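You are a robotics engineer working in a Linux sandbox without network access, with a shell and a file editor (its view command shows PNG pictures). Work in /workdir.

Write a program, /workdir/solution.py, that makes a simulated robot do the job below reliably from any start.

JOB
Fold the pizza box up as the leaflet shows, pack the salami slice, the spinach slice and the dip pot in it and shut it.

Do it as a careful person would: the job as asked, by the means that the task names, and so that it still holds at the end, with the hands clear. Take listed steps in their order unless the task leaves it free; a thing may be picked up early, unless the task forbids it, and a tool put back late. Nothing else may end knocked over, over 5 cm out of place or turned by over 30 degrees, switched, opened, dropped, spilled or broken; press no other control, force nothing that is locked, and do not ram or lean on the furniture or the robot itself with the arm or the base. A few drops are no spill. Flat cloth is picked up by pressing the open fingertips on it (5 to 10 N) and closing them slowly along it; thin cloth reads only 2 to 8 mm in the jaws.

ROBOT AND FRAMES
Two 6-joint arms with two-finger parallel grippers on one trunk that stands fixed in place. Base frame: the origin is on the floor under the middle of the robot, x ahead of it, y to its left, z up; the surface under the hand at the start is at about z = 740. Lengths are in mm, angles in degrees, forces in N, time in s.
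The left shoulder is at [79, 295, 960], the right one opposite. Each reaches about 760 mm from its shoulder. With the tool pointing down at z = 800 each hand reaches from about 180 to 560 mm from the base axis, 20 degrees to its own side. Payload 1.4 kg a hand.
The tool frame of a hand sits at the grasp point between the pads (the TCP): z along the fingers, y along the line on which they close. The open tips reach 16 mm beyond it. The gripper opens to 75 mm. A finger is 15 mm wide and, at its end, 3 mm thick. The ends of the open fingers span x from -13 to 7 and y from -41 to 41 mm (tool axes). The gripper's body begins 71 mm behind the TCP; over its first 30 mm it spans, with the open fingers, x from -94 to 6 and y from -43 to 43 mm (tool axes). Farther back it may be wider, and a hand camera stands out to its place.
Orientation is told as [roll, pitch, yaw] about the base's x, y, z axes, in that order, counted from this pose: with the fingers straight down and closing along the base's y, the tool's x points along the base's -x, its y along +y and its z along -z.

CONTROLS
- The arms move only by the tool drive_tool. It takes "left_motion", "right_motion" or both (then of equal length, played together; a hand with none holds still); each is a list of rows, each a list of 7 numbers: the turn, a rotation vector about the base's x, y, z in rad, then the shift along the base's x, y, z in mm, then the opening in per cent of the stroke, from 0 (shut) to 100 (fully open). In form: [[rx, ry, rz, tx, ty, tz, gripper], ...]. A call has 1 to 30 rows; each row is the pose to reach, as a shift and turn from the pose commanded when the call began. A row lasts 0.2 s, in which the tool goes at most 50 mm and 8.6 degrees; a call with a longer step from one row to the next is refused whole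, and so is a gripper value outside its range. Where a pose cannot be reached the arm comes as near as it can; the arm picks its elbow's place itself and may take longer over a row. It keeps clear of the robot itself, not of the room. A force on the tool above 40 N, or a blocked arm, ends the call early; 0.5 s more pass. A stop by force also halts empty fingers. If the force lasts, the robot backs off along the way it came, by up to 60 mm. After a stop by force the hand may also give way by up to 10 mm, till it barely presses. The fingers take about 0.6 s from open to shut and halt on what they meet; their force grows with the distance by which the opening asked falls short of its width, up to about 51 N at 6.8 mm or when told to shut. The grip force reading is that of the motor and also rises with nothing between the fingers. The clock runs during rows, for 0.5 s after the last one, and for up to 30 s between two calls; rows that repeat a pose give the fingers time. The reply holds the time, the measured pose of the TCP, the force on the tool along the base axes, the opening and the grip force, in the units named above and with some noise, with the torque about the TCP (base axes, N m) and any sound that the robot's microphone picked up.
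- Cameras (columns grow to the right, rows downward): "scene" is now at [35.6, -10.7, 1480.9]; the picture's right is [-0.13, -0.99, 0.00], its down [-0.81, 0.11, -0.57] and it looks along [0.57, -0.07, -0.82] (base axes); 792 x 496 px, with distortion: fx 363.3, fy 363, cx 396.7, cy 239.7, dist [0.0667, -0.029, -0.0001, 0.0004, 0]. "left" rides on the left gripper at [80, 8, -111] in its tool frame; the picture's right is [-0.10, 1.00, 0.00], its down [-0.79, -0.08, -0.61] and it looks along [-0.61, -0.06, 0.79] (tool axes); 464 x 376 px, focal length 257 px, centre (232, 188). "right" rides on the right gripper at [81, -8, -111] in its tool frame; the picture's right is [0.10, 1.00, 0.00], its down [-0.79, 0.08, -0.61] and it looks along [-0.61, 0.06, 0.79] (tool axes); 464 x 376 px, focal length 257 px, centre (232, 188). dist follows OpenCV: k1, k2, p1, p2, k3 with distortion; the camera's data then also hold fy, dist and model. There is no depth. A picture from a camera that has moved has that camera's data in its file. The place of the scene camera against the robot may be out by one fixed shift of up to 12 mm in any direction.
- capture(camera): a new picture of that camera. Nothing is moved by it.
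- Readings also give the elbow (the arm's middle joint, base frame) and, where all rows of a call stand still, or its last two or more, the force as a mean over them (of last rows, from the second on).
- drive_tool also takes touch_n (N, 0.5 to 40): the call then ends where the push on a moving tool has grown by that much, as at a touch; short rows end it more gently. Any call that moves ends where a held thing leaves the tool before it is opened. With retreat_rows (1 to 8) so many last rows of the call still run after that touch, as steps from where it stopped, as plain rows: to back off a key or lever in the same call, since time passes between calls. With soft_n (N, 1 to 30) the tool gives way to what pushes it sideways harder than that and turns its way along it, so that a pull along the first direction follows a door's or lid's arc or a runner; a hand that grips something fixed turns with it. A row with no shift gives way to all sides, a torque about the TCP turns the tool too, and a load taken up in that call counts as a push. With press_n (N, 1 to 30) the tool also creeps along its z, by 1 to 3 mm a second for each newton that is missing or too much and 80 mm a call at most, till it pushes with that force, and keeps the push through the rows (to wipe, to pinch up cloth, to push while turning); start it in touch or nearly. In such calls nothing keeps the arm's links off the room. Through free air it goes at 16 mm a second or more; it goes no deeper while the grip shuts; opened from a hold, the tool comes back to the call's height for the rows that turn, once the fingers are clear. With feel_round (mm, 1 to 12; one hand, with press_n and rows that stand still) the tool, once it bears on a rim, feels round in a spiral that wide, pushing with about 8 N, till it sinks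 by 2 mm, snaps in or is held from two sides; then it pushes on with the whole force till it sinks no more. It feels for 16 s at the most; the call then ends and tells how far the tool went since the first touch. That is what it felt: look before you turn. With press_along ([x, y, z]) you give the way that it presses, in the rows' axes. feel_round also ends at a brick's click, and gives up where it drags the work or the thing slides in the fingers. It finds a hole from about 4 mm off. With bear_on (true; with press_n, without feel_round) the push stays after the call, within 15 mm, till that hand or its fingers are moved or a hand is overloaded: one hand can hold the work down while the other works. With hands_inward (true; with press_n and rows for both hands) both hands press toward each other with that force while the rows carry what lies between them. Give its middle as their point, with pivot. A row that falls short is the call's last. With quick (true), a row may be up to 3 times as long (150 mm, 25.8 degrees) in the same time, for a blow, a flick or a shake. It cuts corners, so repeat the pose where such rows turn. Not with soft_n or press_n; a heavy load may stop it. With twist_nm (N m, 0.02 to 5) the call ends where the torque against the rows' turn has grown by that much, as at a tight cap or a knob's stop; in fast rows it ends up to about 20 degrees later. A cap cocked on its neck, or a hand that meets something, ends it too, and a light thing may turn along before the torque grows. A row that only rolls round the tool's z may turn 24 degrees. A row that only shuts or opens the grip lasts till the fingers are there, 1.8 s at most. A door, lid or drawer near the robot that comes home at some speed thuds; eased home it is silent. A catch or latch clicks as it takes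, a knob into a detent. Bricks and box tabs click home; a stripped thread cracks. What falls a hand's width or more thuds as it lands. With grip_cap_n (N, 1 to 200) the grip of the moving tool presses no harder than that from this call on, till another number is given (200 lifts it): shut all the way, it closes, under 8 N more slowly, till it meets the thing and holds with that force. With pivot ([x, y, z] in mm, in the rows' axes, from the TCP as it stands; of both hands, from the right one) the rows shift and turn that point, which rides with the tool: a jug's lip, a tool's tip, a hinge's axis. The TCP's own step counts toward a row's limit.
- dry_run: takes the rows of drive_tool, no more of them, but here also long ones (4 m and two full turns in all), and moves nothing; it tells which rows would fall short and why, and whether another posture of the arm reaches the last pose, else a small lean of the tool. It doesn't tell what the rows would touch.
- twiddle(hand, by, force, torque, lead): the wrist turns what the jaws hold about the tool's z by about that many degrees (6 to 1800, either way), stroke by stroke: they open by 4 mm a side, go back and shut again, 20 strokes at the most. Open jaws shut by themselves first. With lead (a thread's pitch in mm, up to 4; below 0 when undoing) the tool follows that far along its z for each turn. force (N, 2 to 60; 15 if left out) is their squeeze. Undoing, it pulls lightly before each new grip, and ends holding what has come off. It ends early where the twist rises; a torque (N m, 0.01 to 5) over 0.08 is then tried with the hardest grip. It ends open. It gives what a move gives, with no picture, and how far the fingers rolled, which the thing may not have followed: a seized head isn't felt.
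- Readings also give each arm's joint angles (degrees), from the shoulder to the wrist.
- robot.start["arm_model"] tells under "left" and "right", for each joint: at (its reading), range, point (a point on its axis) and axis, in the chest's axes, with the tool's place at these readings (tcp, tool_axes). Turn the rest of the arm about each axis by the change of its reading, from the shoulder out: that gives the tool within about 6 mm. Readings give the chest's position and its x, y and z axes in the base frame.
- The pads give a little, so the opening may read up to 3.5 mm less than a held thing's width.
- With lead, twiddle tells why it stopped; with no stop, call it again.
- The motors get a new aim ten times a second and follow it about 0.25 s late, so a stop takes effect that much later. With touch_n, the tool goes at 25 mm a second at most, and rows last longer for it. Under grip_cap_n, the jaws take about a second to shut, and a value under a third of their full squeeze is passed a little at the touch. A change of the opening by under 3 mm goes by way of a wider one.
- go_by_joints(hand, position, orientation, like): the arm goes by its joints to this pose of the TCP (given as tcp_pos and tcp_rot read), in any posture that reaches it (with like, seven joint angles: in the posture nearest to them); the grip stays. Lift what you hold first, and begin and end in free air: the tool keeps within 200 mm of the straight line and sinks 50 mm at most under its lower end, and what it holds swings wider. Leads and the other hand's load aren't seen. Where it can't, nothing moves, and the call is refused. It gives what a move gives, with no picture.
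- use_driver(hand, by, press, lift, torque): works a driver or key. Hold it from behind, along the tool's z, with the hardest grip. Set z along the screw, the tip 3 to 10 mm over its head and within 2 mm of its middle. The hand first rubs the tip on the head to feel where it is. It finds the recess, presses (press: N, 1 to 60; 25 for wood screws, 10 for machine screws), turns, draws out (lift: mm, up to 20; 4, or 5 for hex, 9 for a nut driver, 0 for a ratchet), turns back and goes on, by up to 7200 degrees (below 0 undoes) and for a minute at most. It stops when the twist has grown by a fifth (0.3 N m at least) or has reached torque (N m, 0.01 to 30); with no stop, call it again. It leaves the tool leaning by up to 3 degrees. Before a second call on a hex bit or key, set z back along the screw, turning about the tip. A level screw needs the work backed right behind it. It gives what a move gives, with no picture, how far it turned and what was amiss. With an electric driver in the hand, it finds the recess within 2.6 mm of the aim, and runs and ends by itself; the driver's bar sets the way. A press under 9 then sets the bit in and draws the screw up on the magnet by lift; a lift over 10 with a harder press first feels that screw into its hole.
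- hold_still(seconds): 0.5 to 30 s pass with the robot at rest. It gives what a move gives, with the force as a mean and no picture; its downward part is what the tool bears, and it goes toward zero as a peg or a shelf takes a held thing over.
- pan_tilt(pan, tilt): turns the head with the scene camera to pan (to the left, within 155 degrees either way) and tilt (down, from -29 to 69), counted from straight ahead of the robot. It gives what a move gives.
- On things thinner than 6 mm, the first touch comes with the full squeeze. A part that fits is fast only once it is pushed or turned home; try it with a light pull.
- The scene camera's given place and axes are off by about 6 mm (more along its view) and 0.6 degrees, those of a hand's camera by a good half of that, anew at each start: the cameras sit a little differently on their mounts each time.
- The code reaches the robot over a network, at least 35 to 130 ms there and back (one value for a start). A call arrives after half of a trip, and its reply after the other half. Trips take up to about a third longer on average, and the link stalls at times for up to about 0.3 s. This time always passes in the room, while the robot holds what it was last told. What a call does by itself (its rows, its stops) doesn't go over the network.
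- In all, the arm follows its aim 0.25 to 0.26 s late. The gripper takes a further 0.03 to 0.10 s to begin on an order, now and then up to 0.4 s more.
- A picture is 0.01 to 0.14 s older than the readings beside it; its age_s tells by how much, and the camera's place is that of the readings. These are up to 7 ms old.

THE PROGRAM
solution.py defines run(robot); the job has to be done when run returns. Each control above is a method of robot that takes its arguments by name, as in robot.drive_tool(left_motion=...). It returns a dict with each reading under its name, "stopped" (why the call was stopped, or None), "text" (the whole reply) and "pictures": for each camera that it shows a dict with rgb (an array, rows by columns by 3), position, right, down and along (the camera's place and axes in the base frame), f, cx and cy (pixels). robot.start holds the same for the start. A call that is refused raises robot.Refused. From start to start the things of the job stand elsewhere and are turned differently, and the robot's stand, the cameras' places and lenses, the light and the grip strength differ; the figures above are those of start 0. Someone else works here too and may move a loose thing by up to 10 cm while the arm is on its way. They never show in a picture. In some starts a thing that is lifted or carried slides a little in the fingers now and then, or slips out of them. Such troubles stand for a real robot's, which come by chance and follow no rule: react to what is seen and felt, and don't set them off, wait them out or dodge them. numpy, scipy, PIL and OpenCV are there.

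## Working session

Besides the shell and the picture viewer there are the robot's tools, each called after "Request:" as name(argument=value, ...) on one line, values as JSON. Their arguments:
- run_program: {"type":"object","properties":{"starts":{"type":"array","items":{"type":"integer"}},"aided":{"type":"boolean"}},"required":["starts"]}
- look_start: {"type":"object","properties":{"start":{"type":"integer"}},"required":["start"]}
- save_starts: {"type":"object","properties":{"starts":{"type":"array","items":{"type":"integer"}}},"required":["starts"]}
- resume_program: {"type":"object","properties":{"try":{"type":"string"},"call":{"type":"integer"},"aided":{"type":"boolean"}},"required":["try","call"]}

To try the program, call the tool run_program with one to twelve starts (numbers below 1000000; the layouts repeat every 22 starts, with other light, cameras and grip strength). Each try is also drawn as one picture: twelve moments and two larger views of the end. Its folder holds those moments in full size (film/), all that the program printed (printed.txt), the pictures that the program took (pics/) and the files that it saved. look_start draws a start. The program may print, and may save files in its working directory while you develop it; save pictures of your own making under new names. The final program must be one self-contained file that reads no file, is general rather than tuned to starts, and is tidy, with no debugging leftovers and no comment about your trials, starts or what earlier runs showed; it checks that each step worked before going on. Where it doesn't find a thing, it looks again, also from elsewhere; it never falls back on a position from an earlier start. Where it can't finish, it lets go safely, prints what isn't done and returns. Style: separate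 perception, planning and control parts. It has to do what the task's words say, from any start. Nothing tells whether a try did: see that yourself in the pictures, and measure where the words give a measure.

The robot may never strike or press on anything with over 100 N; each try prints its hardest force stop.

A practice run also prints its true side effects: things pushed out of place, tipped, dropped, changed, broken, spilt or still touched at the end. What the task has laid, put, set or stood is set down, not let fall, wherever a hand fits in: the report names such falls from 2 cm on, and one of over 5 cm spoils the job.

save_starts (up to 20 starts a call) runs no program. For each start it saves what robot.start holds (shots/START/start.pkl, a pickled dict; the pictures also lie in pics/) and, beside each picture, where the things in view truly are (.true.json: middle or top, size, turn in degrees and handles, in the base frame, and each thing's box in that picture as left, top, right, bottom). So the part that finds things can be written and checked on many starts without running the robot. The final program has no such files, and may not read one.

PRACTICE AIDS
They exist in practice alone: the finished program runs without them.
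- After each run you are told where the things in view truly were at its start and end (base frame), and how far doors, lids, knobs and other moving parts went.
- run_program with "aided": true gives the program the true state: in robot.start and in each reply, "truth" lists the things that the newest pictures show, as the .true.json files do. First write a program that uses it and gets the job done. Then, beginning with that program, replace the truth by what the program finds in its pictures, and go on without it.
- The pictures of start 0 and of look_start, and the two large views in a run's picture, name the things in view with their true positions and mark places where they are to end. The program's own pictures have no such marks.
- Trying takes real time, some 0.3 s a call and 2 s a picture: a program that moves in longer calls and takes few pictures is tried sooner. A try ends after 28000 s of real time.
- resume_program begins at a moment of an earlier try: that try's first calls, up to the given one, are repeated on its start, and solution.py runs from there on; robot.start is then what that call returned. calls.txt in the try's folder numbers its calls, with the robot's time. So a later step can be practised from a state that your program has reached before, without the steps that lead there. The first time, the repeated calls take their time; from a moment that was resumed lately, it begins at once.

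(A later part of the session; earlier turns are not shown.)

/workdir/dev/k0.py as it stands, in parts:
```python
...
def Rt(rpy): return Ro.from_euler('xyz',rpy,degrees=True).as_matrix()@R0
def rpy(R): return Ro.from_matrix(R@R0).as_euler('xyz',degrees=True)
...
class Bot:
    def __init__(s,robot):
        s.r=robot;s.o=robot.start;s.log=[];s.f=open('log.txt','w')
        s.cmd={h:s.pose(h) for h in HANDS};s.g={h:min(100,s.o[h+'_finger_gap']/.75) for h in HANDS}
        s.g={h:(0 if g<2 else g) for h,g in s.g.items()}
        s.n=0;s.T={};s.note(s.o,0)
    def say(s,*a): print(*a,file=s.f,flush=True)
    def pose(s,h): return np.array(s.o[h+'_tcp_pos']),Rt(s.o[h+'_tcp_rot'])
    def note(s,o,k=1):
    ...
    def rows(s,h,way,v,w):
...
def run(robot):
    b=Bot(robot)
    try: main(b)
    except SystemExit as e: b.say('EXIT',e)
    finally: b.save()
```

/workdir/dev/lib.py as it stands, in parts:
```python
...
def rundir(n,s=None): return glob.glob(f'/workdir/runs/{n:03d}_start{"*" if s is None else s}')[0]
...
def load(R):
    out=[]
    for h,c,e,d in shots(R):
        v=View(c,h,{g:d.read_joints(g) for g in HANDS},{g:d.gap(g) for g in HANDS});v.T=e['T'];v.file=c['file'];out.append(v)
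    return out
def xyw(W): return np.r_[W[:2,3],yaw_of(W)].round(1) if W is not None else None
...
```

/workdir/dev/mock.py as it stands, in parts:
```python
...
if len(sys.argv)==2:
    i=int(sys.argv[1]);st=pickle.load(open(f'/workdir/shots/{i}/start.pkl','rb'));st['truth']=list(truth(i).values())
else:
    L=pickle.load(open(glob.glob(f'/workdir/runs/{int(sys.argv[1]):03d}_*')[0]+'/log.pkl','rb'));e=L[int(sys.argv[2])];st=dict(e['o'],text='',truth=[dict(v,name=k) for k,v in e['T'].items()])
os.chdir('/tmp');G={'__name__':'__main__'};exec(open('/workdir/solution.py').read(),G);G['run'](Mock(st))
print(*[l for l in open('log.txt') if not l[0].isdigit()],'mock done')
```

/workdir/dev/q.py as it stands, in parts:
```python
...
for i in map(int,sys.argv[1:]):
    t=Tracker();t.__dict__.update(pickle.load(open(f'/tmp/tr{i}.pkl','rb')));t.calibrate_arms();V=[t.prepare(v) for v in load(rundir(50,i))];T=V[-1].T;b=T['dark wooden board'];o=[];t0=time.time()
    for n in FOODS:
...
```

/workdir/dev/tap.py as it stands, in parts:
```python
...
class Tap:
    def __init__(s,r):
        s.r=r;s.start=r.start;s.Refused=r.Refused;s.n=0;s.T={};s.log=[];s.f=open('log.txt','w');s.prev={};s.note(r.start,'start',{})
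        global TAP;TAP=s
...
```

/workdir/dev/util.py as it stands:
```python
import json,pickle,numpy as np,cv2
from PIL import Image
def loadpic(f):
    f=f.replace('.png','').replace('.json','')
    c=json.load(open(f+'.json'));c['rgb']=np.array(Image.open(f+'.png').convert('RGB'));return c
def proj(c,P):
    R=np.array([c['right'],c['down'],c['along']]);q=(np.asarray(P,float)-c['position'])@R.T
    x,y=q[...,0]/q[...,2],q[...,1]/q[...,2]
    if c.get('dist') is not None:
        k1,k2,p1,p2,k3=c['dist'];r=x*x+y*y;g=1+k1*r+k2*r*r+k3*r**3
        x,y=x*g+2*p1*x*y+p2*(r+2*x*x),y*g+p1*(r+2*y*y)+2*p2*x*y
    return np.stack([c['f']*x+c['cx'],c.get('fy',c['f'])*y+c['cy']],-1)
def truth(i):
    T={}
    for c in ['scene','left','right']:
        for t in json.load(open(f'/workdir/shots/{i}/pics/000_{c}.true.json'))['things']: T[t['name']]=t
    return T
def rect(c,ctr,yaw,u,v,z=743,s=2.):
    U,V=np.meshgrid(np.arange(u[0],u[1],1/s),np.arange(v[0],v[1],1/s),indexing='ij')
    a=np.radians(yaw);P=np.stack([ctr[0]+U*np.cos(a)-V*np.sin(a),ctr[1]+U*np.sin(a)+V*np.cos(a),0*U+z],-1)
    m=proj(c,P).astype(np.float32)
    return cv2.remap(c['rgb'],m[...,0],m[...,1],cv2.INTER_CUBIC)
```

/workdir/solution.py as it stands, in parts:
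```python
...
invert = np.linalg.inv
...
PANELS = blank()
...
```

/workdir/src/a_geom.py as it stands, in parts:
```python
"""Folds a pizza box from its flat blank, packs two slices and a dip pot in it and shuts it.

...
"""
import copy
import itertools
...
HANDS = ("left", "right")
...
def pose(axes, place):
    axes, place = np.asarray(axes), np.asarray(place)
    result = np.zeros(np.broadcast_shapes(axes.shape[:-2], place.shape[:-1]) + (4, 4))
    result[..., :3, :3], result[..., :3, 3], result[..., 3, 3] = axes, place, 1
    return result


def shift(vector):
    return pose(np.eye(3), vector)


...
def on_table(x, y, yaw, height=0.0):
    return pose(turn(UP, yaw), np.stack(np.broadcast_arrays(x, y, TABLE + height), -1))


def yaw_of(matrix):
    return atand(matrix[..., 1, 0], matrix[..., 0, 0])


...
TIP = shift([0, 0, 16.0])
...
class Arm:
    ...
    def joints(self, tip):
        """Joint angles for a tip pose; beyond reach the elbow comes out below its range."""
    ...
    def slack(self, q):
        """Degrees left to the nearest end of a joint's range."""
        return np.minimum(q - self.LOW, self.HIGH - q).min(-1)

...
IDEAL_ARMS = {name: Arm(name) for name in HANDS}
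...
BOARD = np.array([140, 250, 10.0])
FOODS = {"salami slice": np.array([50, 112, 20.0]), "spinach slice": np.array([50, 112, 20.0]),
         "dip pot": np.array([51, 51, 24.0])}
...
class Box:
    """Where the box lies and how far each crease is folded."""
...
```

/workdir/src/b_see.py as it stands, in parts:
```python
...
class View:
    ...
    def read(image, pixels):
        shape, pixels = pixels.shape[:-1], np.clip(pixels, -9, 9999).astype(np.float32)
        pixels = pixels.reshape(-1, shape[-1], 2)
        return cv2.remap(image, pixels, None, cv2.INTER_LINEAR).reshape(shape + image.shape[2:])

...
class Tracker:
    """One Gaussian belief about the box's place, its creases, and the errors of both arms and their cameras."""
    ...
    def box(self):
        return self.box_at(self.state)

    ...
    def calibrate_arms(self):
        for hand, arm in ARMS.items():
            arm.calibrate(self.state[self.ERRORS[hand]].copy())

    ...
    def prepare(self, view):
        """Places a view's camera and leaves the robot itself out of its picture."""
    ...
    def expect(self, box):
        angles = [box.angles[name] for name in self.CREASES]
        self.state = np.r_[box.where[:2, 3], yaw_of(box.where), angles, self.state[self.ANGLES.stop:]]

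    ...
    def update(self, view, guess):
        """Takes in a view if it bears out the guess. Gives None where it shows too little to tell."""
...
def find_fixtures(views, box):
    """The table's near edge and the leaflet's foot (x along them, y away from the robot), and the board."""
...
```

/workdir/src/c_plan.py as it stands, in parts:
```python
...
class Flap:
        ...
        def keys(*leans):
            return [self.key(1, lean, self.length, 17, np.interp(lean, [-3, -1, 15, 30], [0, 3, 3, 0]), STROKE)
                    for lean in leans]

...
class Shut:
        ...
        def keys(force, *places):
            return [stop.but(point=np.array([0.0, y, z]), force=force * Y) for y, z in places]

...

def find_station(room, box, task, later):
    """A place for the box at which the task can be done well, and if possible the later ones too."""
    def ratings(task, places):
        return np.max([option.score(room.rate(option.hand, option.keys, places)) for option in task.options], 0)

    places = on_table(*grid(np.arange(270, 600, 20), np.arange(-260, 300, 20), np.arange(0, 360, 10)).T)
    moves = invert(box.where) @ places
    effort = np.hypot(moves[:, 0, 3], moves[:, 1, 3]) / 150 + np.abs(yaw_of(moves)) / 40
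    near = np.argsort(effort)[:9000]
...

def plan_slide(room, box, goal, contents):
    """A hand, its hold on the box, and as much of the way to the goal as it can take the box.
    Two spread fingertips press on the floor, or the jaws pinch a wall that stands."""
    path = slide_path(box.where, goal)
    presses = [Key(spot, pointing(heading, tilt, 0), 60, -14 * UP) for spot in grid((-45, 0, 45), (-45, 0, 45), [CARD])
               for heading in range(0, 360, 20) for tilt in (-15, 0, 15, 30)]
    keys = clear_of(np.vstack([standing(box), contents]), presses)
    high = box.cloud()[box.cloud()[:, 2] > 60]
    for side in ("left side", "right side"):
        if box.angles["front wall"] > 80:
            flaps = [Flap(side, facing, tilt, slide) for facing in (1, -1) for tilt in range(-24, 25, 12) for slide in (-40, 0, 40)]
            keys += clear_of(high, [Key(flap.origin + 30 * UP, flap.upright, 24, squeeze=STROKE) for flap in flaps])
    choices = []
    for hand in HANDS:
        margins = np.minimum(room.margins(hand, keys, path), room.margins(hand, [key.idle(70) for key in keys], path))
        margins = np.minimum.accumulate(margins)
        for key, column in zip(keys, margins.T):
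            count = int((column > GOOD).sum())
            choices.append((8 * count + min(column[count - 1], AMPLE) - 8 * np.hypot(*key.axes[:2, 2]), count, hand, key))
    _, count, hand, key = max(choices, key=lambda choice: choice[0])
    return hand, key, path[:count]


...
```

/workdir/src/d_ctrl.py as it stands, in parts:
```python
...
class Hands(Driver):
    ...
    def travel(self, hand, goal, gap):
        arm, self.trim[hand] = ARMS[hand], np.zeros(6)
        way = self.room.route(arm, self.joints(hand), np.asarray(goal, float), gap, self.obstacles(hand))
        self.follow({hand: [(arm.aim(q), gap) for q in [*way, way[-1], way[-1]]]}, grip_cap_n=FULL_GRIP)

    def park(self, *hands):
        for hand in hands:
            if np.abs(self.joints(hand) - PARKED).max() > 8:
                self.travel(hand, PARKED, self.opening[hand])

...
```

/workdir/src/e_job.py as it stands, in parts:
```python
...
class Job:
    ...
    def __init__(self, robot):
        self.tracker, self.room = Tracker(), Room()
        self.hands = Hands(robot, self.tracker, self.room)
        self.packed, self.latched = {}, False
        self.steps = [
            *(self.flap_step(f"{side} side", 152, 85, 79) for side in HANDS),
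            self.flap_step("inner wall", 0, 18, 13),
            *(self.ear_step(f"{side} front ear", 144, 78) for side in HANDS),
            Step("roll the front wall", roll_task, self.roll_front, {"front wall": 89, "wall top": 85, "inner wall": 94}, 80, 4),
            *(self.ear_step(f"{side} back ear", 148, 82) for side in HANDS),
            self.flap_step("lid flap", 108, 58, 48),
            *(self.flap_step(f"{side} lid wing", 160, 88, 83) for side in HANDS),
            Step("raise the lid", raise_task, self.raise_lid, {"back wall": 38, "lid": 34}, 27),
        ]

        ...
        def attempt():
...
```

```bash
cd /workdir; sed -i 's/^import copy$/import contextlib\nimport copy/' src/a_geom.py; head -20 src/a_geom.py | grep import; cat > dev/pm.py <<'EOF'
"""planner mock with oracle perception: python3 pm.py START..."""
from lib import *
import traceback
from k0 import Rt,rpy,Ro,margin as kmargin
class Mock:
    class Refused(Exception): pass
    def __init__(s,st): s.start=dict(st);s.o=dict(st);s.n=0;s.rows=0;s.notes=[]
    def out(s,text=''): s.n+=1;s.o=dict(s.o,text=text,stopped=None);return s.o
    def drive_tool(s,**k):
        for h in HANDS:
            if h+'_motion' in k:
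                p,R=np.array(s.o[h+'_tcp_pos']),Rt(s.o[h+'_tcp_rot']);s.o=dict(s.o);rows=np.array(k[h+'_motion']);s.rows+=len(rows)
                P=pose(Ro.from_rotvec(rows[:,:3]).as_matrix()@R,p+rows[:,3:6])@TIP;m=IDEAL_ARMS[h].slack(IDEAL_ARMS[h].joints(P)).min();r=rows[-1]
                if m<0: say('UNREACH',h,round(m,1),[f.name for f in traceback.extract_stack()[-8:-3]])
                s.o[h+'_tcp_pos']=list(p+r[3:6]);s.o[h+'_tcp_rot']=list(rpy(Ro.from_rotvec(r[:3]).as_matrix()@R));s.o[h+'_finger_gap']=r[6]*.75
                if len(rows)==1 and r[6]==0: s.o[h+'_finger_gap']=50 if k.get('grip_cap_n') else 3
        return s.out()
    def hold_still(s,**k): return s.out('click click')
def say(*a): print(*a,flush=True)
def oracle(i):
    T=truth(i);st=pickle.load(open(f'/workdir/shots/{i}/start.pkl','rb'));m=Mock(st);job=Job(m);W=lambda t,h=0,dy=0:on_table(*t['centre'][:2],t['yaw']+dy,h)
    def survey():
        job.tracker.expect(Box(W(T['pizza box'])));L=[t for n,t in T.items() if 'leaflet' in n][0]
        job.room.leaflet=W(L)@shift([0,-96,0]);b=[t for n,t in T.items() if 'board' in n][0]
        job.room.things['board']=(W(b,0,0 if b['size'][0]<b['size'][1] else 90),BOARD)
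        job.room.table_edge=EDGE(i,job)
        for n in FOODS: job.room.things[n]=(W(T[n],10,-90),FOODS[n])
        job.hands.park(*HANDS)
    job.survey=survey;job.locate=lambda n:None;job.hands.measure=lambda *a:job.hands.park(*HANDS);job.hands.snap=lambda h:None;job.tracker.refine=lambda v:True;job.tracker.prepare=lambda v:v
    return job,m
def EDGE(i,job):
    L=job.room.leaflet;d=pickle.load(open('/workdir/dev/edges.pkl','rb')).get(i,200)
    return on_table(0,0,yaw_of(L))@shift(d*Y)
def find_food(v,n,around,*a): return around
def watch(name,show):
    f=globals()[name]
    def g(*a,**k):
        t0=time.time();r=f(*a,**k);LINE.append(show(r,a)+'(%.0fs)'%(time.time()-t0));return r
    globals()[name]=g
LINE=[]
watch('choose',lambda r,a:'%s%.1f'%(r.hand[0],r.margin))
watch('find_station',lambda r,a:'ST%.1f%s'%(r[0],None if r[1] is None else xyw(r[1]).round().astype(int)))
watch('plan_slide',lambda r,a:'SL%s%d%s'%(r[0][0],len(r[2]),'p' if r[1].squeeze else ''))
if __name__=='__main__':
  for i in map(int,sys.argv[1:]):
    job,m=oracle(i);f=job.fold;p=job.pack;t0=time.time()
    def fold(step): LINE.append('|'+''.join(w[0] for w in step.title.split()[2:])+':');f(step)
    def pack(n): LINE.append('|'+n[:3]+':');return p(n)
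    job.fold,job.pack=fold,pack
    try: job.run()
    except Exception: traceback.print_exc()
    say(i,' '.join(LINE).replace('(0s)','').replace('(1s)',''),'calls',m.n,'rows',m.rows,'t',round(time.time()-t0));LINE.clear()
EOF
cd dev; python3 - <<'EOF'
from lib import *
T=truth(2)
for n,t in T.items():
    if 'pizza box ' not in n: print(n,{k:v for k,v in t.items() if k in('centre','size','yaw')})
print(open('s7.py').read())
EOF
```

```text
import contextlib
import copy
import itertools
from dataclasses import dataclass, field, replace
import cv2
import numpy as np
from scipy.optimize import least_squares
from scipy.spatial.distance import cdist
from scipy.spatial.transform import Rotation
pizza box {'centre': [393.0, 113.0, 741.0], 'size': [183.0, 193.0, 3.0], 'yaw': 47.0}
salami slice {'centre': [577.0, -106.0, 760.0], 'size': [112.0, 50.0, 20.0], 'yaw': -117.0}
spinach slice {'centre': [655.0, -151.0, 760.0], 'size': [112.0, 50.0, 20.0], 'yaw': -123.0}
dip pot {'centre': [734.0, -191.0, 762.0], 'size': [51.0, 51.0, 24.0], 'yaw': -110.0}
from lib import *
for R,n in((55,-1),(54,-1)):
  L=pickle.load(open(rundir(R)+'/log.pkl','rb'));d=Driver.__new__(Driver);d.reply=L[n]['o'];r=ARMS['left'].radii
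  ql,qr=d.read_joints('left'),d.read_joints('right');print(ql,qr);A=ARMS['right']
  for q in(qr,A.aim(qr,-12*UP,A.forward(qr)[:3,3])):
    D=cdist(d.balls('left'),A.balls(q,0))-r-r[:,None];print(D.min(),np.unravel_index(D.argmin(),D.shape))
```

```bash
cd /workdir/dev; python3 - <<'EOF'
from lib import *
import json
j=json.load(open('/workdir/shots/2/pics/000_scene.true.json'));print(j.keys(),[t['name'] for t in j['things']])
print(sorted(glob.glob('/workdir/runs/05[01]*')))
for R in sorted(glob.glob('/workdir/runs/05[01]*')):
    L=pickle.load(open(R+'/log.pkl','rb'));T=L[-1]['T']
    print(R[-11:],[(n,t['centre'][:2],t['yaw'],t['size']) for n,t in T.items() if 'leaf' in n or 'board' in n])
EOF
cat e7.py e8.py | head -40
```

```text
dict_keys(['time_s', 'things']) ['pizza box', 'salami slice', 'pizza box inside', 'spinach slice', 'dip pot', 'pizza box left front ear', 'pizza box left back ear', 'pizza box left side', 'pizza box back wall', 'pizza box left lid wing', 'pizza box inner wall', 'pizza box wall top', 'pizza box front wall', 'pizza box lid', 'pizza box right back ear', 'pizza box right side']
['/workdir/runs/050_start0', '/workdir/runs/050_start1', '/workdir/runs/050_start10', '/workdir/runs/050_start2', '/workdir/runs/050_start3', '/workdir/runs/050_start4', '/workdir/runs/050_start5', '/workdir/runs/050_start6', '/workdir/runs/050_start7', '/workdir/runs/050_start8', '/workdir/runs/050_start9', '/workdir/runs/051_start2', '/workdir/runs/051_start5', '/workdir/runs/051_start8', '/workdir/runs/051_start9']
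/050_start0 [('leaflet', [551.0, 371.0], -45.0, [420.0, 193.0, 265.0]), ('dark wooden board', [653.0, -35.0], -53.0, [140.0, 250.0, 10.0])]
/050_start1 [('leaflet', [589.0, 426.0], -47.0, [420.0, 193.0, 265.0]), ('dark wooden board', [656.0, -72.0], -118.0, [140.0, 250.0, 10.0])]
050_start10 [('leaflet', [516.0, 435.0], -54.0, [420.0, 193.0, 265.0]), ('dark wooden board', [569.0, -90.0], -52.0, [140.0, 250.0, 10.0])]
/050_start2 [('leaflet', [605.0, 340.0], -40.0, [420.0, 193.0, 265.0]), ('dark wooden board', [652.0, -149.0], -120.0, [140.0, 250.0, 10.0])]
/050_start3 [('leaflet', [533.0, 471.0], -36.0, [420.0, 193.0, 265.0]), ('dark wooden board', [640.0, 50.0], 171.0, [140.0, 250.0, 10.0])]
/050_start4 [('leaflet', [475.0, 394.0], -42.0, [420.0, 193.0, 265.0]), ('dark wooden board', [574.0, -96.0], 63.0, [140.0, 250.0, 10.0])]
/050_start5 [('dark wooden board', [594.0, -68.0], 29.0, [140.0, 250.0, 10.0]), ('leaflet', [503.0, 540.0], -33.0, [420.0, 193.0, 265.0])]
/050_start6 [('leaflet', [513.0, 470.0], -40.0, [420.0, 193.0, 265.0]), ('dark wooden board', [625.0, -73.0], -23.0, [140.0, 250.0, 10.0])]
/050_start7 [('leaflet', [548.0, 453.0], -49.0, [420.0, 193.0, 265.0]), ('dark wooden board', [580.0, -85.0], -118.0, [140.0, 250.0, 10.0])]
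/050_start8 [('dark wooden board', [614.0, -65.0], 130.0, [140.0, 250.0, 10.0]), ('leaflet', [505.0, 475.0], -43.0, [420.0, 193.0, 265.0])]
/050_start9 [('leaflet', [589.0, 397.0], -40.0, [420.0, 193.0, 265.0]), ('dark wooden board', [600.0, -163.0], 67.0, [140.0, 250.0, 10.0])]
/051_start2 [('leaflet', [605.0, 340.0], -40.0, [420.0, 193.0, 265.0]), ('dark wooden board', [652.0, -149.0], -120.0, [140.0, 250.0, 10.0])]
/051_start5 [('leaflet', [503.0, 540.0], -33.0, [420.0, 193.0, 265.0]), ('dark wooden board', [594.0, -68.0], 29.0, [140.0, 250.0, 10.0])]
/051_start8 [('dark wooden board', [614.0, -65.0], 130.0, [140.0, 250.0, 10.0]), ('leaflet', [505.0, 475.0], -43.0, [420.0, 193.0, 265.0])]
/051_start9 [('leaflet', [589.0, 397.0], -40.0, [420.0, 193.0, 265.0]), ('dark wooden board', [600.0, -163.0], 67.0, [140.0, 250.0, 10.0])]
def main(b):
    w=W(b)
    def Rl(lean): return rot([0,1,0],-lean)@frame([0,-.25,-1],[0,1,0])
    w.go(left=[([115,0,80],Rl(-4),100)],right=[([-250,-150,220],frame([.4,0,-1],[-1,0,0]),0)])
    w.finger('left',1)
    w.go(left=[([152,0,15],),([152,0,-1],)],v=15);b.cap('left')
    w.L([137,0,-1],g=76,v=3);w.upd()
    w.L(R=Rl(-3),F=[0,0,-15],v=8);b.cap('left')
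    b.go(left=[(None,None,0)],grip_cap_n=15);b.cap('left')
    def swing(leans,F):
        g=b.o['left_finger_gap']/.75;w.fi['left']=-1;p=w.tip('left')[0];p[2]=3
        for ls in leans:
            b.go(left=[(*w.conv('left',p,Rl(l),g,np.array([0,0,-F])),0) for l in ls],w=5);b.say('  lean',ls[-1],w.tip('left')[0].round(1),b.o['left_ft_torque'])
        w.cur['left']=(p,Rl(ls[-1]),g,Z3)
    swing([[5,10,15],[20,25],[30,35],[40,45]],15);b.cap('left')
    w.L(g=100,F=[0,0,-3]);w.wait(3);w.upd()
    w.go(left=[([84,0,3],Rl(l),100,[0,0,-3]) for l in (35,25,15,5,0)])
    w.L(F=[0,0,-12],g=80);b.go(left=[(None,None,0)],grip_cap_n=12);b.cap('left')
    swing([[5,10,15],[20,25,30],[35,40,45]],12);b.cap('left')
    w.L(g=100,F=[0,0,-3]);w.wait(3);w.upd()
    w.go(left=[([84,0,3],Rl(l),100,[0,0,-3]) for l in (35,25,15,5,0)])
    w.L(F=[0,0,-8],grip_cap_n=200)
    w.go(left=[([88,0,3],None,g) for g in range(90,-1,-10)]);b.cap('left')
    for top in (0,15,30,45):
        w.go(left=[([88,0,3],Rl(l),0,[0,0,-5]) for l in np.linspace(0,top,5)]);w.wait(1)
        w.go(left=[([88,0,3],Rl(0),0),(None,None,50),(None,None,50)]);w.L([75,0,6],F=Z3);w.wait(5);w.L([88,0,4],g=0)
    w.L([75,0,6],g=50);w.wait(30)
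def main(b):
    w=W(b)
    w.go(right=[([-250,-150,220],frame([.4,0,-1],[-1,0,0]),0)])
    flap(w,'left',(91.5,0),(1,0),(0,1),49.5,156,tilt=5)
    flap(w,'left',(-91.5,0),(-1,0),(0,1),49.5,156,tilt=0)
    b.cap('scene');w.L([100,-100,100],frame([0,-.4,-1],[0,1,0]))
    hold(w,'right',[-40,40,3],frame([.3,0,-1],[-1,0,0]))
    ear(w,'left',1,-1,158,tilt=28)
    b.cap('scene')
```

```bash
cd /workdir/dev; python3 - <<'EOF'
import re
s=open('pm.py').read()
s=s.replace("T=truth(i);st=","T={**FIX[i]['T'],**truth(i)};st=").replace("EDGE(i,job)\n        for","FIX[i]['edge']\n        for")
s=re.sub(r"def EDGE.*?shift\(d\*Y\)\n","FIX=pickle.load(open('/workdir/dev/fix.pkl','rb'))\n",s,flags=re.S)
open('pm.py','w').write(s)
from lib import *
F={}
for i in range(11):
    t=Tracker();t.__dict__.update(pickle.load(open(f'/tmp/tr{i}.pkl','rb')));t.leaflet=None;t.calibrate_arms();V=[t.prepare(v) for v in load(rundir(50,i))];T=V[-1].T
    e,l,b=find_fixtures(V,t.box);F[i]=dict(T={n:v for n,v in T.items() if 'leaf' in n or 'board' in n},edge=e)
pickle.dump(F,open('fix.pkl','wb'))
EOF
OMP_NUM_THREADS=1 timeout 500 python3 pm.py 2
```

```text
UNREACH left -1.1 ['<lambda>', 'fold_flap', 'approach', 'do', 'play']
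2 |ls: |rs: |iw: |lfe: |rfe: |fw: |lbe: |rbe: |lf: |llw: |rlw: |l: |sal: calls 155 rows 1907 t 39Traceback (most recent call last):
  File "/workdir/dev/pm.py", line 48, in <module>
    try: job.run()
         ~~~~~~~^^
  File "/workdir/src/e_job.py", line 60, in run
    self.persist(6, lambda: self.pack(name))
    ~~~~~~~~~~~~^^^^^^^^^^^^^^^^^^^^^^^^^^^^
  File "/workdir/src/e_job.py", line 75, in persist
    if attempt():
       ~~~~~~~^^
  File "/workdir/src/e_job.py", line 60, in <lambda>
    self.persist(6, lambda: self.pack(name))
                            ~~~~~~~~~^^^^^^
  File "/workdir/dev/pm.py", line 46, in pack
    def pack(n): LINE.append('|'+n[:3]+':');return p(n)
                                                   ~^^^
  File "/workdir/src/e_job.py", line 285, in pack
    seen = find_food([self.tracker.prepare(hands.snap(hand))], name, where, 16, self.support)
  File "/workdir/src/b_see.py", line 369, in find_food
    images = [food_images(view, name) for view in views]
              ~~~~~~~~~~~^^^^^^^^^^^^
  File "/workdir/src/b_see.py", line 349, in food_images
    red, green, blue = np.moveaxis(view.rgb + 0.02, -1, 0)
                                   ^^^^^^^^
AttributeError: 'NoneType' object has no attribute 'rgb'
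```

```bash
cd /workdir/dev; python3 - <<'EOF'
s=open('pm.py').read()
s=s.replace("import traceback","import traceback,lib").replace("def find_food(v,n,around,*a): return around","lib.find_food=lambda v,n,around,*a:around").replace("globals()[name]=g","setattr(lib,name,g)")
open('pm.py','w').write(s)
EOF
export OMP_NUM_THREADS=1 OPENBLAS_NUM_THREADS=1; (timeout 560 python3 pm.py 0 1 2 3 4 > /tmp/p1 2>&1 &  timeout 560 python3 pm.py 5 6 7 8 9 10 >/tmp/p2 2>&1; wait); cat /tmp/p1 /tmp/p2
```

```text
Not done: pack the dip pot, and what comes after it (the dip pot cannot be reached).
0 |ls: l15.6 |rs: l11.9 |iw: l17.9 |lfe: r13.0 |rfe: l15.5 |fw: r14.6(2s) |lbe: l-inf l14.4(2s) ST14.4[390 -20  10](16s) SLl9 l14.4(2s) |rbe: l8.4 |lf: l15.0 |llw: l7.5 |rlw: l9.2 |l: l-inf l5.7 l2.5 l1.7 l1.7 l1.7 l1.7 l1.7 l1.7 l1.7 l-inf l-inf l-inf ST5.7[410  60  30](4s) SLl9 l5.7 |sal: r12.1 |spi: l16.1 |dip: |dip: |dip: |dip: |dip: |dip: calls 163 rows 2001 t 40
UNREACH left -1.3 ['<lambda>', 'fold_flap', 'approach', 'do', 'play']
Not done: pack the dip pot, and what comes after it (the dip pot cannot be reached).
1 |ls: l16.9 |rs: l7.6 |iw: l12.5 |lfe: r13.8 |rfe: l-inf r10.9 ST10.9[310 120  10](9s) SLl9 r10.9 |fw: r2.4(10s) r4.2(9s) r7.2(5s) ST7.2[370 140  20](20s) SLl9 r7.2(4s) |lbe: l5.3 |rbe: l13.8 |lf: l6.9 |llw: l-inf l8.9 ST8.9[390  20   0](12s) SLl9 l8.9 |rlw: l12.2 |l: l-inf l11.4 ST11.4[410  80  20](4s) SLl9 l11.4 |sal: r17.7 |spi: r12.1 |dip: |dip: |dip: |dip: |dip: |dip: calls 174 rows 2167 t 78
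UNREACH left -1.1 ['<lambda>', 'fold_flap', 'approach', 'do', 'play']
The box is folded, packed and shut.
2 |ls: l17.7 |rs: l19.1 |iw: r0.6 l12.5 ST12.5[370 140  40](5s) SLl9 l12.5 |lfe: r15.7 |rfe: l13.7 |fw: r12.5(2s) |lbe: l-inf l13.7(2s) ST13.7[410   0  20](13s) SLl9 l13.7(2s) |rbe: l10.8 |lf: l8.4 |llw: l9.5 |rlw: l16.0 |l: l-inf l9.1 ST9.1[370  20  10](3s) SLl9 l9.1 |sal: r17.8 |spi: r16.0 |dip: r10.8 |l: l14.4 calls 194 rows 2361 t 41
The box is folded, packed and shut.
3 |ls: l16.6 |rs: l10.6 |iw: l11.7 |lfe: r14.5 |rfe: l10.1 |fw: l-inf r3.4(6s) r14.9(7s) ST14.9[330 120  30](18s) SLl9 r14.9(7s) |lbe: l-inf l15.1 ST15.1[410  40  20](11s) SLl9 l15.1 |rbe: l10.8 |lf: l9.0 |llw: l9.2 |rlw: l16.7 |l: l-inf l6.3 l6.6 l5.7 l2.5 l-inf l1.7 l2.0 l1.7 l2.1 l1.7 l1.7 l0.3 ST6.6[410  80  30](3s) SLl9 l6.6 |dip: r19.3 |spi: l15.9 |sal: l17.2 |l: l11.3 calls 191 rows 2353 t 55
Trying to fold the lid flap: the work cannot be reached.
Trying to fold the lid flap: the work cannot be reached.
Trying to fold the lid flap: the work cannot be reached.
Trying to fold the lid flap: the work cannot be reached.
Trying to fold the lid flap: the work cannot be reached.
Trying to fold the lid flap: the work cannot be reached.
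Trying to fold the lid flap: the work cannot be reached.
Trying to fold the lid flap: the work cannot be reached.
Trying to fold the lid flap: the work cannot be reached.
Trying to fold the lid flap: the work cannot be reached.
Trying to fold the lid flap: the work cannot be reached.
Trying to fold the lid flap: the work cannot be reached.
Trying to fold the lid flap: the work cannot be reached.
Trying to fold the lid flap: the work cannot be reached.
Trying to fold the lid flap: the work cannot be reached.
Trying to fold the lid flap: the work cannot be reached.
Not done: fold the lid flap, and what comes after it (it did not hold).
4 |ls: l10.4 |rs: l17.5 |iw: l10.1 |lfe: r12.0 |rfe: l12.9 |fw: r5.6 |lbe: l-inf r9.1 ST9.1[430 140  60](8s) SLl9 r9.1 |rbe: l12.1 |lf: l-inf l-inf l-inf l-inf l-inf l-inf l-inf l-inf l-inf l-inf l-inf l-inf l-inf ST-inf[350 120  50](6s) l-inf l-inf l-inf l-inf l-inf l-inf l-inf l-inf l-inf l-inf l-inf l-inf l-inf ST-inf[350 120  50](7s) l-inf l-inf l-inf l-inf l-inf l-inf l-inf l-inf l-inf l-inf l-inf l-inf l-inf ST-inf[350 120  50](7s) l-inf l-inf l-inf l-inf l-inf l-inf l-inf l-inf l-inf l-inf l-inf l-inf l-inf ST-inf[350 120  50](7s) l-inf l-inf l-inf l-inf l-inf l-inf l-inf l-inf l-inf l-inf l-inf l-inf l-inf ST-inf[350 120  50](6s) l-inf l-inf l-inf l-inf l-inf l-inf l-inf l-inf l-inf l-inf l-inf l-inf l-inf ST-inf[350 120  50](5s) l-inf l-inf l-inf l-inf l-inf l-inf l-inf l-inf l-inf l-inf l-inf l-inf l-inf ST-inf[350 120  50](6s) l-inf l-inf l-inf l-inf l-inf l-inf l-inf l-inf l-inf l-inf l-inf l-inf l-inf ST-inf[350 120  50](6s) l-inf l-inf l-inf l-inf l-inf l-inf l-inf l-inf l-inf l-inf l-inf l-inf l-inf ST-inf[350 120  50](6s) l-inf l-inf l-inf l-inf l-inf l-inf l-inf l-inf l-inf l-inf l-inf l-inf l-inf ST-inf[350 120  50](7s) l-inf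 l-inf l-inf l-inf l-inf l-inf l-inf l-inf l-inf l-inf l-inf l-inf l-inf ST-inf[350 120  50](8s) l-inf l-inf l-inf l-inf l-inf l-inf l-inf l-inf l-inf l-inf l-inf l-inf l-inf ST-inf[350 120  50](6s) l-inf l-inf l-inf l-inf l-inf l-inf l-inf l-inf l-inf l-inf l-inf l-inf l-inf ST-inf[350 120  50](6s) l-inf l-inf l-inf l-inf l-inf l-inf l-inf l-inf l-inf l-inf l-inf l-inf l-inf ST-inf[350 120  50](6s) l-inf l-inf l-inf l-inf l-inf l-inf l-inf l-inf l-inf l-inf l-inf l-inf l-inf ST-inf[350 120  50](6s) l-inf l-inf l-inf l-inf l-inf l-inf l-inf l-inf l-inf l-inf l-inf l-inf l-inf ST-inf[350 120  50](6s) calls 104 rows 1312 t 130
The box is folded, packed and shut.
5 |ls: l16.8 l10.5 ST10.5[350 240  50](4s) SLl9 l10.5 |rs: l17.6 |iw: l18.5 |lfe: r12.4 |rfe: l11.7 |fw: l-inf r13.8(2s) ST13.8[350 200  30](6s) SLl9 r13.8(2s) |lbe: l-inf l10.0(2s) ST10.0[430 140  40](10s) SLl9 l10.0 |rbe: l10.6 |lf: l-inf l10.0 ST10.0[590 220  70](11s) SLl9 l10.0 |llw: l16.2 |rlw: l10.7 |l: l-inf r12.2 ST12.2[450 260 160](4s) SLl9 r12.2 |dip: l16.9 |spi: l17.4 |sal: r-inf r15.8 ST15.8[ 410  180 -160](2s) SLl9 r15.8 |l: r6.4 calls 211 rows 2580 t 56
UNREACH left -6.9 ['<lambda>', 'fold_flap', 'approach', 'do', 'play']
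UNREACH right -7.8 ['persist', 'attempt', 'shut_lid', 'do', 'play']
UNREACH right -3.0 ['persist', 'attempt', '<lambda>', 'park', 'travel']
The box is folded, packed and shut.
6 |ls: l17.8 |rs: l13.7 |iw: l10.8 |lfe: r5.6 |rfe: l9.9 |fw: l-inf r9.2(6s) ST9.2[370 100  20](12s) SLl9 r9.2(6s) |lbe: l7.6 |rbe: l8.3 |lf: l-inf l9.2 ST9.2[410  60  20](12s) SLl9 l9.2 |llw: l8.9 |rlw: l13.4 |l: l-inf l6.6 l4.9 l5.5 l5.6 l-inf l4.5 l4.6 l-inf l4.0 l1.7 l2.0 l-inf ST6.6[450 120  40](3s) SLl9 l6.6 |sal: r20.2 |spi: l16.7 |dip: r12.6 |l: l6.1 calls 191 rows 2370 t 45
The box is folded, packed and shut.
7 |ls: l15.7 |rs: l17.4 |iw: l12.3 |lfe: r13.5 |rfe: l16.7 |fw: r4.5 |lbe: r-inf l-1.2 r4.6 l12.3(2s) ST12.3[350  60   0](15s) SLl9 l12.3(2s) |rbe: l9.8 |lf: l13.5 |llw: l0.9 l7.4 ST7.4[330  40 -10](10s) SLl9 l7.4 |rlw: l9.2 |l: l-inf l10.1 ST10.1[410 160  30](3s) SLl9 l10.1 |sal: l18.2 |spi: r-inf r11.3 ST11.3[370 140  30](2s) SLl9 r11.3 |dip: r14.9 |l: l13.7 calls 197 rows 2442 t 47
UNREACH left -6.4 ['<lambda>', 'fold_flap', 'approach', 'do', 'play']
The box is folded, packed and shut.
8 |ls: l16.7 |rs: l18.3 |iw: l11.8 |lfe: r16.2 |rfe: l7.5 |fw: r6.4 |lbe: r7.0 |rbe: l10.6 |lf: l-inf l9.2 ST9.2[410  60  20](13s) SLl9 l9.2 |llw: l8.9 |rlw: l13.6 |l: l-inf l6.9 l6.0 l-inf l6.6 l5.6 l-inf l1.7 l2.3 l-10.0 l1.7 l4.0 l2.0 ST6.9[470 120  40](4s) SLl9 l6.9 |dip: l15.7 |spi: r14.5 |sal: l17.1 |l: l0.7 l11.4 ST11.4[430 180  40](2s) SLl9p l11.4 calls 192 rows 2416 t 35
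The box is folded, packed and shut.
9 |ls: l11.6 |rs: l17.3 |iw: l18.1 |lfe: r10.3 |rfe: l3.3 l11.1 ST11.1[330 180  30](6s) SLl9 l11.1 |fw: r11.8(5s) |lbe: l-inf l15.1(2s) ST15.1[410  40  20](12s) SLl9 l15.1(2s) |rbe: l10.8 |lf: l9.0 |llw: l9.2 |rlw: l16.7 |l: l5.8 |dip: r13.1 |spi: r18.8 |sal: r16.5 |l: l9.5 calls 186 rows 2265 t 39
UNREACH left -7.9 ['<lambda>', 'fold_flap', 'approach', 'do', 'play']
The box is folded, packed and shut.
10 |ls: l16.9 |rs: l8.3 |iw: l12.2 |lfe: r15.0 |rfe: l5.5 |fw: l-inf r7.1(5s) ST7.1[310 140  20](9s) SLl9 r7.1(7s) |lbe: r-inf l10.3(2s) ST10.3[430  60  30](14s) SLl9 l10.3(2s) |rbe: l10.8 |lf: l4.2 |llw: l9.3 |rlw: l10.2 |l: l2.9 l7.9 ST7.9[370 100  20](3s) SLl9 l7.9 |sal: r19.6 |spi: r19.3 |dip: r13.6 |l: l14.7 calls 194 rows 2368 t 47
```

```bash
cd /workdir/dev; cat > job.py <<'EOF'
import base64,zlib,time,traceback,builtins
def xyw(W): return '%.0f,%.0f,%.1f'%(*W[:2,3],yaw_of(W)) if W is not None else None
def short(n): return ''.join(w[0] for w in n.split())
def hook(owner,name,after=None,before=None):
    f=owner[name] if isinstance(owner,dict) else getattr(owner,name)
    def g(*a,**k):
        t0=time.process_time()
        if before: before(*a)
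        r=f(*a,**k)
        if after: after(r,time.process_time()-t0,*a)
        return r
    owner.__setitem__(name,g) if isinstance(owner,dict) else setattr(owner,name,g)
class Halt(Exception): pass
def main(t):
    G=globals();G['print']=lambda *a:(t.say('PRINT',*a),builtins.print(*a) if not str(a[0]).startswith('Trying') else 0)
    job=Job(t);h=job.hands;G['JOB']=job
    if STATE:
        S=pickle.loads(zlib.decompress(base64.b64decode(STATE)));t.n=S['n'];t.T={**S['T'],**t.T}
        job.tracker.__dict__.update(S['tracker']);job.tracker.calibrate_arms();job.room.__dict__.update(S['room']);job.packed=S['packed']
        job.steps=job.steps[len(job.steps)-S['left']:];h.told,h.opening,h.trim=S['drv'];h.reply=t.o=S['o']
    def save():
        pickle.dump(dict(n=t.n,T=t.T,tracker=job.tracker.__dict__,room=job.room.__dict__,packed=job.packed,left=len(job.steps),drv=(h.told,h.opening,h.trim),
                         o={k:v for k,v in h.reply.items() if k not in('pictures','truth')}),open('state_%d.pkl'%t.n,'wb'))
    persist=job.persist
    def per(n,attempt):
        def att():
            save();title=job.steps[0].title if job.steps else 'pack%d'%len(job.packed);t.say('==',t.n,title,'clock %.0f'%h.reply['clock'])
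            if STOP and STOP in title or t.n>MAXN: raise Halt()
            try: return attempt()
            except Trouble as e: t.say('TROUBLE',e);raise
        return persist(n,att)
    job.persist=per
    Q=[]
    def state(tag,names=()):
        o=[tag,t.n,*Q];Q.clear();b=job.box
        if t.aided and 'pizza box' in t.T: o+=['err',xyw(invert(t.box())@b.where)]+['%s %.0f(%.0f)'%(short(n),b.angles[n],t.T[n]['now']) for n in PANELS if n in t.T and (n in names or abs(b.angles[n]-t.T[n]['now'])>6)]
        else: o+=[xyw(b.where)]+['%s %.0f'%(short(n),b.angles[n]) for n in names]
        t.say(*o)
    hook(G,'fit_outline',lambda r,dt,v,*a:Q.append('%s%d/%d~%d'%(v.hand[0],r[3],r[2],r[0]@r[0])))
    hook(h,'measure',lambda r,dt,*a:state('M',a));hook(job.tracker,'refine',lambda r,dt,*a:state('R'))
    def fix(r,dt,*a):
        state('S');T=t.T;o=['FIX',*map(xyw,r)]
        if 'leaflet' in T and r[1] is not None: o+=['err',xyw(invert(on_table(*T['leaflet']['centre'][:2],T['leaflet']['yaw'])@shift([0,-96,0]))@r[1])]
        b=T.get('dark wooden board')
        if b and r[2] is not None: o+=[xyw(invert(on_table(*b['centre'][:2],b['yaw']))@r[2])]
        t.say(*o)
    hook(G,'find_fixtures',fix)
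    def food(r,dt,V,n,*a):
        T=t.T.get(n);t.say('F',t.n,n[:3],len(V),xyw(r),*(['err',xyw(invert(on_table(*T['centre'][:2],T['yaw']-90))@r)] if T and r is not None else []))
    hook(G,'find_food',food)
    hook(job,'arrange',lambda r,dt,*a:t.say('A',r.hand,'%.1f'%r.margin,'cost %.1f'%r.cost,'%.0fs'%dt))
    hook(G,'find_station',lambda r,dt,*a:t.say('ST %.1f'%r[0],xyw(r[1])))
    hook(G,'plan_slide',lambda r,dt,*a:t.say('SL',r[0],r[1].point,len(r[2]),xyw(r[2][-1]) if len(r[2]) else ''))
    if 'extra' in G: extra(t,job)
    try: job.run()
    except Halt: pass
    except Exception: t.say(traceback.format_exc())
    save()
EOF
python3 - <<'EOF'
s=open('tap.py').read()
s=s.replace("s.prev={};s.note","s.prev={};s.o={};s.aided='truth' in r.start;s.note")
open('tap.py','w').write(s)
EOF
cat > mk <<'EOF'
#!/usr/bin/env python3
"""mk [stop=TEXT] [from=RUN_START/N] [max=N] [x=devfile]"""
import sys,glob,base64,zlib
a=dict(x.split('=') for x in sys.argv[1:]);W='/workdir/'
s=''.join(open(f).read() for f in sorted(glob.glob(W+'src/*.py'))+[W+'dev/tap.py',W+'dev/job.py']+([W+'dev/'+a['x']+'.py'] if 'x' in a else []))
st=None
if 'from' in a:
    r,n=a['from'].split('/');r,i=r.split('_');st=base64.b64encode(zlib.compress(open(f'{W}runs/{int(r):03d}_start{i}/state_{n}.pkl','rb').read())).decode()
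open(W+'solution.py','w').write(s+f"\nSTATE={st!r}\nSTOP={a.get('stop')!r}\nMAXN={a.get('max',9999)}\n")
compile(s,'s','exec')
EOF
sed -i '/view.quality/d' ../src/b_see.py; sed -i 's/self.packed, self.latched = {}, False/self.packed = {}/' ../src/e_job.py; ./mk stop="left front ear" max=200
```

```text
(no output)
```

Request:
run_program(starts=[2], aided=true)

```text
start 2: the program crashed; ended at 3 s after 1 calls; force stops 0; side effects: none; picture: runs/067_start2/film.png
truly, at the start (base frame, mm): pizza box middle [393.0, 113.0, 741.0], turned 47.0 degrees; salami slice middle [577.0, -106.0, 760.0], turned -117.0 degrees; pizza box inside top [391.0, 114.0, 743.0], turned 47.0 degrees; spinach slice middle [655.0, -151.0, 760.0], turned -123.0 degrees; dip pot middle [734.0, -191.0, 762.0], turned -110.0 degrees; pizza box left front ear middle [402.0, -56.0, 741.0], turned to -0.0 degrees (shut 90.0, open 0.0); pizza box left back ear middle [225.0, 111.0, 741.0], turned to 0.0 degrees (shut 90.0, open 0.0); pizza box left side middle [313.0, 28.0, 741.0], turned to 0.0 degrees (shut 90.0, open 0.0); pizza box back wall middle [304.0, 196.0, 741.0], turned to -0.0 degrees (shut 90.0, open 0.0); pizza box left lid wing middle [144.0, 200.0, 741.0], turned to 0.0 degrees (shut 90.0, open 0.0); pizza box inner wall middle [521.0, -8.0, 741.0], turned to 0.0 degrees (shut 90.0, open 0.0); pizza box wall top middle [501.0, 10.0, 741.0], turned to -0.0 degrees (shut 90.0, open 0.0); pizza box front wall middle [481.0, 30.0, 741.0], turned to -0.0 degrees (shut 90.0, open 0.0); pizza box lid middle [220.0, 275.0, 741.0], turned to 0.0 degrees (shut 90.0, open 0.0); pizza box right back ear middle [384.0, 280.0, 741.0], turned to 0.0 degrees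 (shut 90.0, open 0.0); pizza box right side middle [472.0, 197.0, 741.0], turned to 0.0 degrees (shut 90.0, open 0.0)
truly, at the end (base frame, mm): pizza box middle [393.0, 113.0, 741.0], turned 47.0 degrees; salami slice middle [577.0, -106.0, 760.0], turned -117.0 degrees; pizza box inside top [391.0, 114.0, 743.0], turned 47.0 degrees; spinach slice middle [655.0, -151.0, 760.0], turned -123.0 degrees; dip pot middle [734.0, -191.0, 762.0], turned -110.0 degrees; pizza box left back ear middle [225.0, 111.0, 741.0], turned to 0.0 degrees (shut 90.0, open 0.0); pizza box left side middle [313.0, 28.0, 741.0], turned to 0.0 degrees (shut 90.0, open 0.0); pizza box back wall middle [304.0, 196.0, 741.0], turned to -0.0 degrees (shut 90.0, open 0.0); pizza box left lid wing middle [144.0, 200.0, 741.0], turned to 0.0 degrees (shut 90.0, open 0.0); pizza box lid middle [220.0, 275.0, 741.0], turned to 0.0 degrees (shut 90.0, open 0.0); pizza box left front ear middle [402.0, -56.0, 741.0], turned to -0.0 degrees (shut 90.0, open 0.0); pizza box front wall middle [481.0, 30.0, 741.0], turned to -0.0 degrees (shut 90.0, open 0.0); pizza box right back ear middle [384.0, 280.0, 741.0], turned to 0.0 degrees (shut 90.0, open 0.0); pizza box right side middle [472.0, 197.0, 741.0], turned to 0.0 degrees (shut 90.0, open 0.0); pizza box wall top middle [501.0, 10.0, 741.0], turned to -0.0 degrees (shut 90.0, open 0.0); pizza box right lid wing middle [290.0, 355.0, 741.0], turned to 0.0 degrees (shut 90.0, open 0.0)
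truly, parts that move: pizza box left front ear turns from 90 (shut) to 0 (open) degrees: -0 at the start, -0 to -0 on the way, -0 at the end; pizza box left back ear turns from 90 (shut) to 0 (open) degrees: 0 at the start, 0 to 0 on the way, 0 at the end; pizza box left side turns from 90 (shut) to 0 (open) degrees: 0 at the start, 0 to 0 on the way, 0 at the end; pizza box back wall turns from 90 (shut) to 0 (open) degrees: -0 at the start, -0 to -0 on the way, -0 at the end; pizza box left lid wing turns from 90 (shut) to 0 (open) degrees: 0 at the start, 0 to 0 on the way, 0 at the end; pizza box inner wall turns from 90 (shut) to 0 (open) degrees: 0 at the start, 0 to 0 on the way, 0 at the end; pizza box wall top turns from 90 (shut) to 0 (open) degrees: -0 at the start, -0 to -0 on the way, -0 at the end; pizza box front wall turns from 90 (shut) to 0 (open) degrees: -0 at the start, -0 to -0 on the way, -0 at the end
Traceback (most recent call last):
  File "solution.py", line 1964, in main
    try: job.run()
         ~~~~~~~^^
  File "solution.py", line 1616, in run
    self.survey()
    ~~~~~~~~~~~^^
  File "solution.py", line 1653, in survey
    self.hands.park(other_hand(hand))
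    ~~~~~~~~~~~~~~~^^^^^^^^^^^^^^^^^^
  File "solution.py", line 1505, in park
    self.travel(hand, PARKED, self.opening[hand])
    ~~~~~~~~~~~^^^^^^^^^^^^^^^^^^^^^^^^^^^^^^^^^^
  File "solution.py", line 1500, in travel
    self.follow({hand: [(arm.aim(q), gap) for q in [*way, way[-1], way[-1]]]}, grip_cap_n=FULL_GRIP)
    ~~~~~~~~~~~^^^^^^^^^^^^^^^^^^^^^^^^^^^^^^^^^^^^^^^^^^^^^^^^^^^^^^^^^^^^^^^^^^^^^^^^^^^^^^^^^^^^^
  File "solution.py", line 1452, in follow
    self.send(rows[first:first + 30], options)
    ~~~~~~~~~^^^^^^^^^^^^^^^^^^^^^^^^^^^^^^^^^
  File "solution.py", line 1462, in send
    self.reply = self.robot.drive_tool(**motions, **options)
                 ~~~~~~~~~~~~~~~~~~~~~^^^^^^^^^^^^^^^^^^^^^^
  File "solution.py", line 1903, in call
    o=getattr(s.r,name)(**k);s.n+=1;s.note(o,name,k);return o
                                    ~~~~~~^^^^^^^^^^
  File "solution.py", line 1900, in note
    if len(out)>1: s.say(*out)
                   ~~~~~^^^^^^
  File "solution.py", line 1878, in say
    def say(s,*a): print(*a,file=s.f,flush=True)
                   ~~~~~^^^^^^^^^^^^^^^^^^^^^^^^
TypeError: main.<locals>.<lambda>() got an unexpected keyword argument 'file'

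During handling of the above exception, another exception occurred:

Traceback (most recent call last):
  File "solution.py", line 1907, in run
    try: main(t)
         ~~~~^^^
  File "solution.py", line 1966, in main
    except Exception: t.say(traceback.format_exc())
                      ~~~~~^^^^^^^^^^^^^^^^^^^^^^^^
  File "solution.py", line 1878, in say
    def say(s,*a): print(*a,file=s.f,flush=True)
                   ~~~~~^^^^^^^^^^^^^^^^^^^^^^^^
TypeError: main.<locals>.<lambda>() got an unexpected keyword argument 'file'
```

```bash
cd /workdir; dev/lg | grep -E "=|^[a-zA-Z/ ]|heard|reach" | cut -c1-200
```

```text
/workdir/runs/067_start2
0 pb=393,113,47
```

```bash
cd /workdir/dev; sed -i "s/def say(s,\*a): print(\*a,file=s.f,flush=True)/def say(s,*a): s.f.write(' '.join(map(str,a))+'\\\\n');s.f.flush()/" tap.py; grep "def say" tap.py; ./mk stop="left front ear" max=200
```

```text
    def say(s,*a): s.f.write(' '.join(map(str,a))+'\n');s.f.flush()
```

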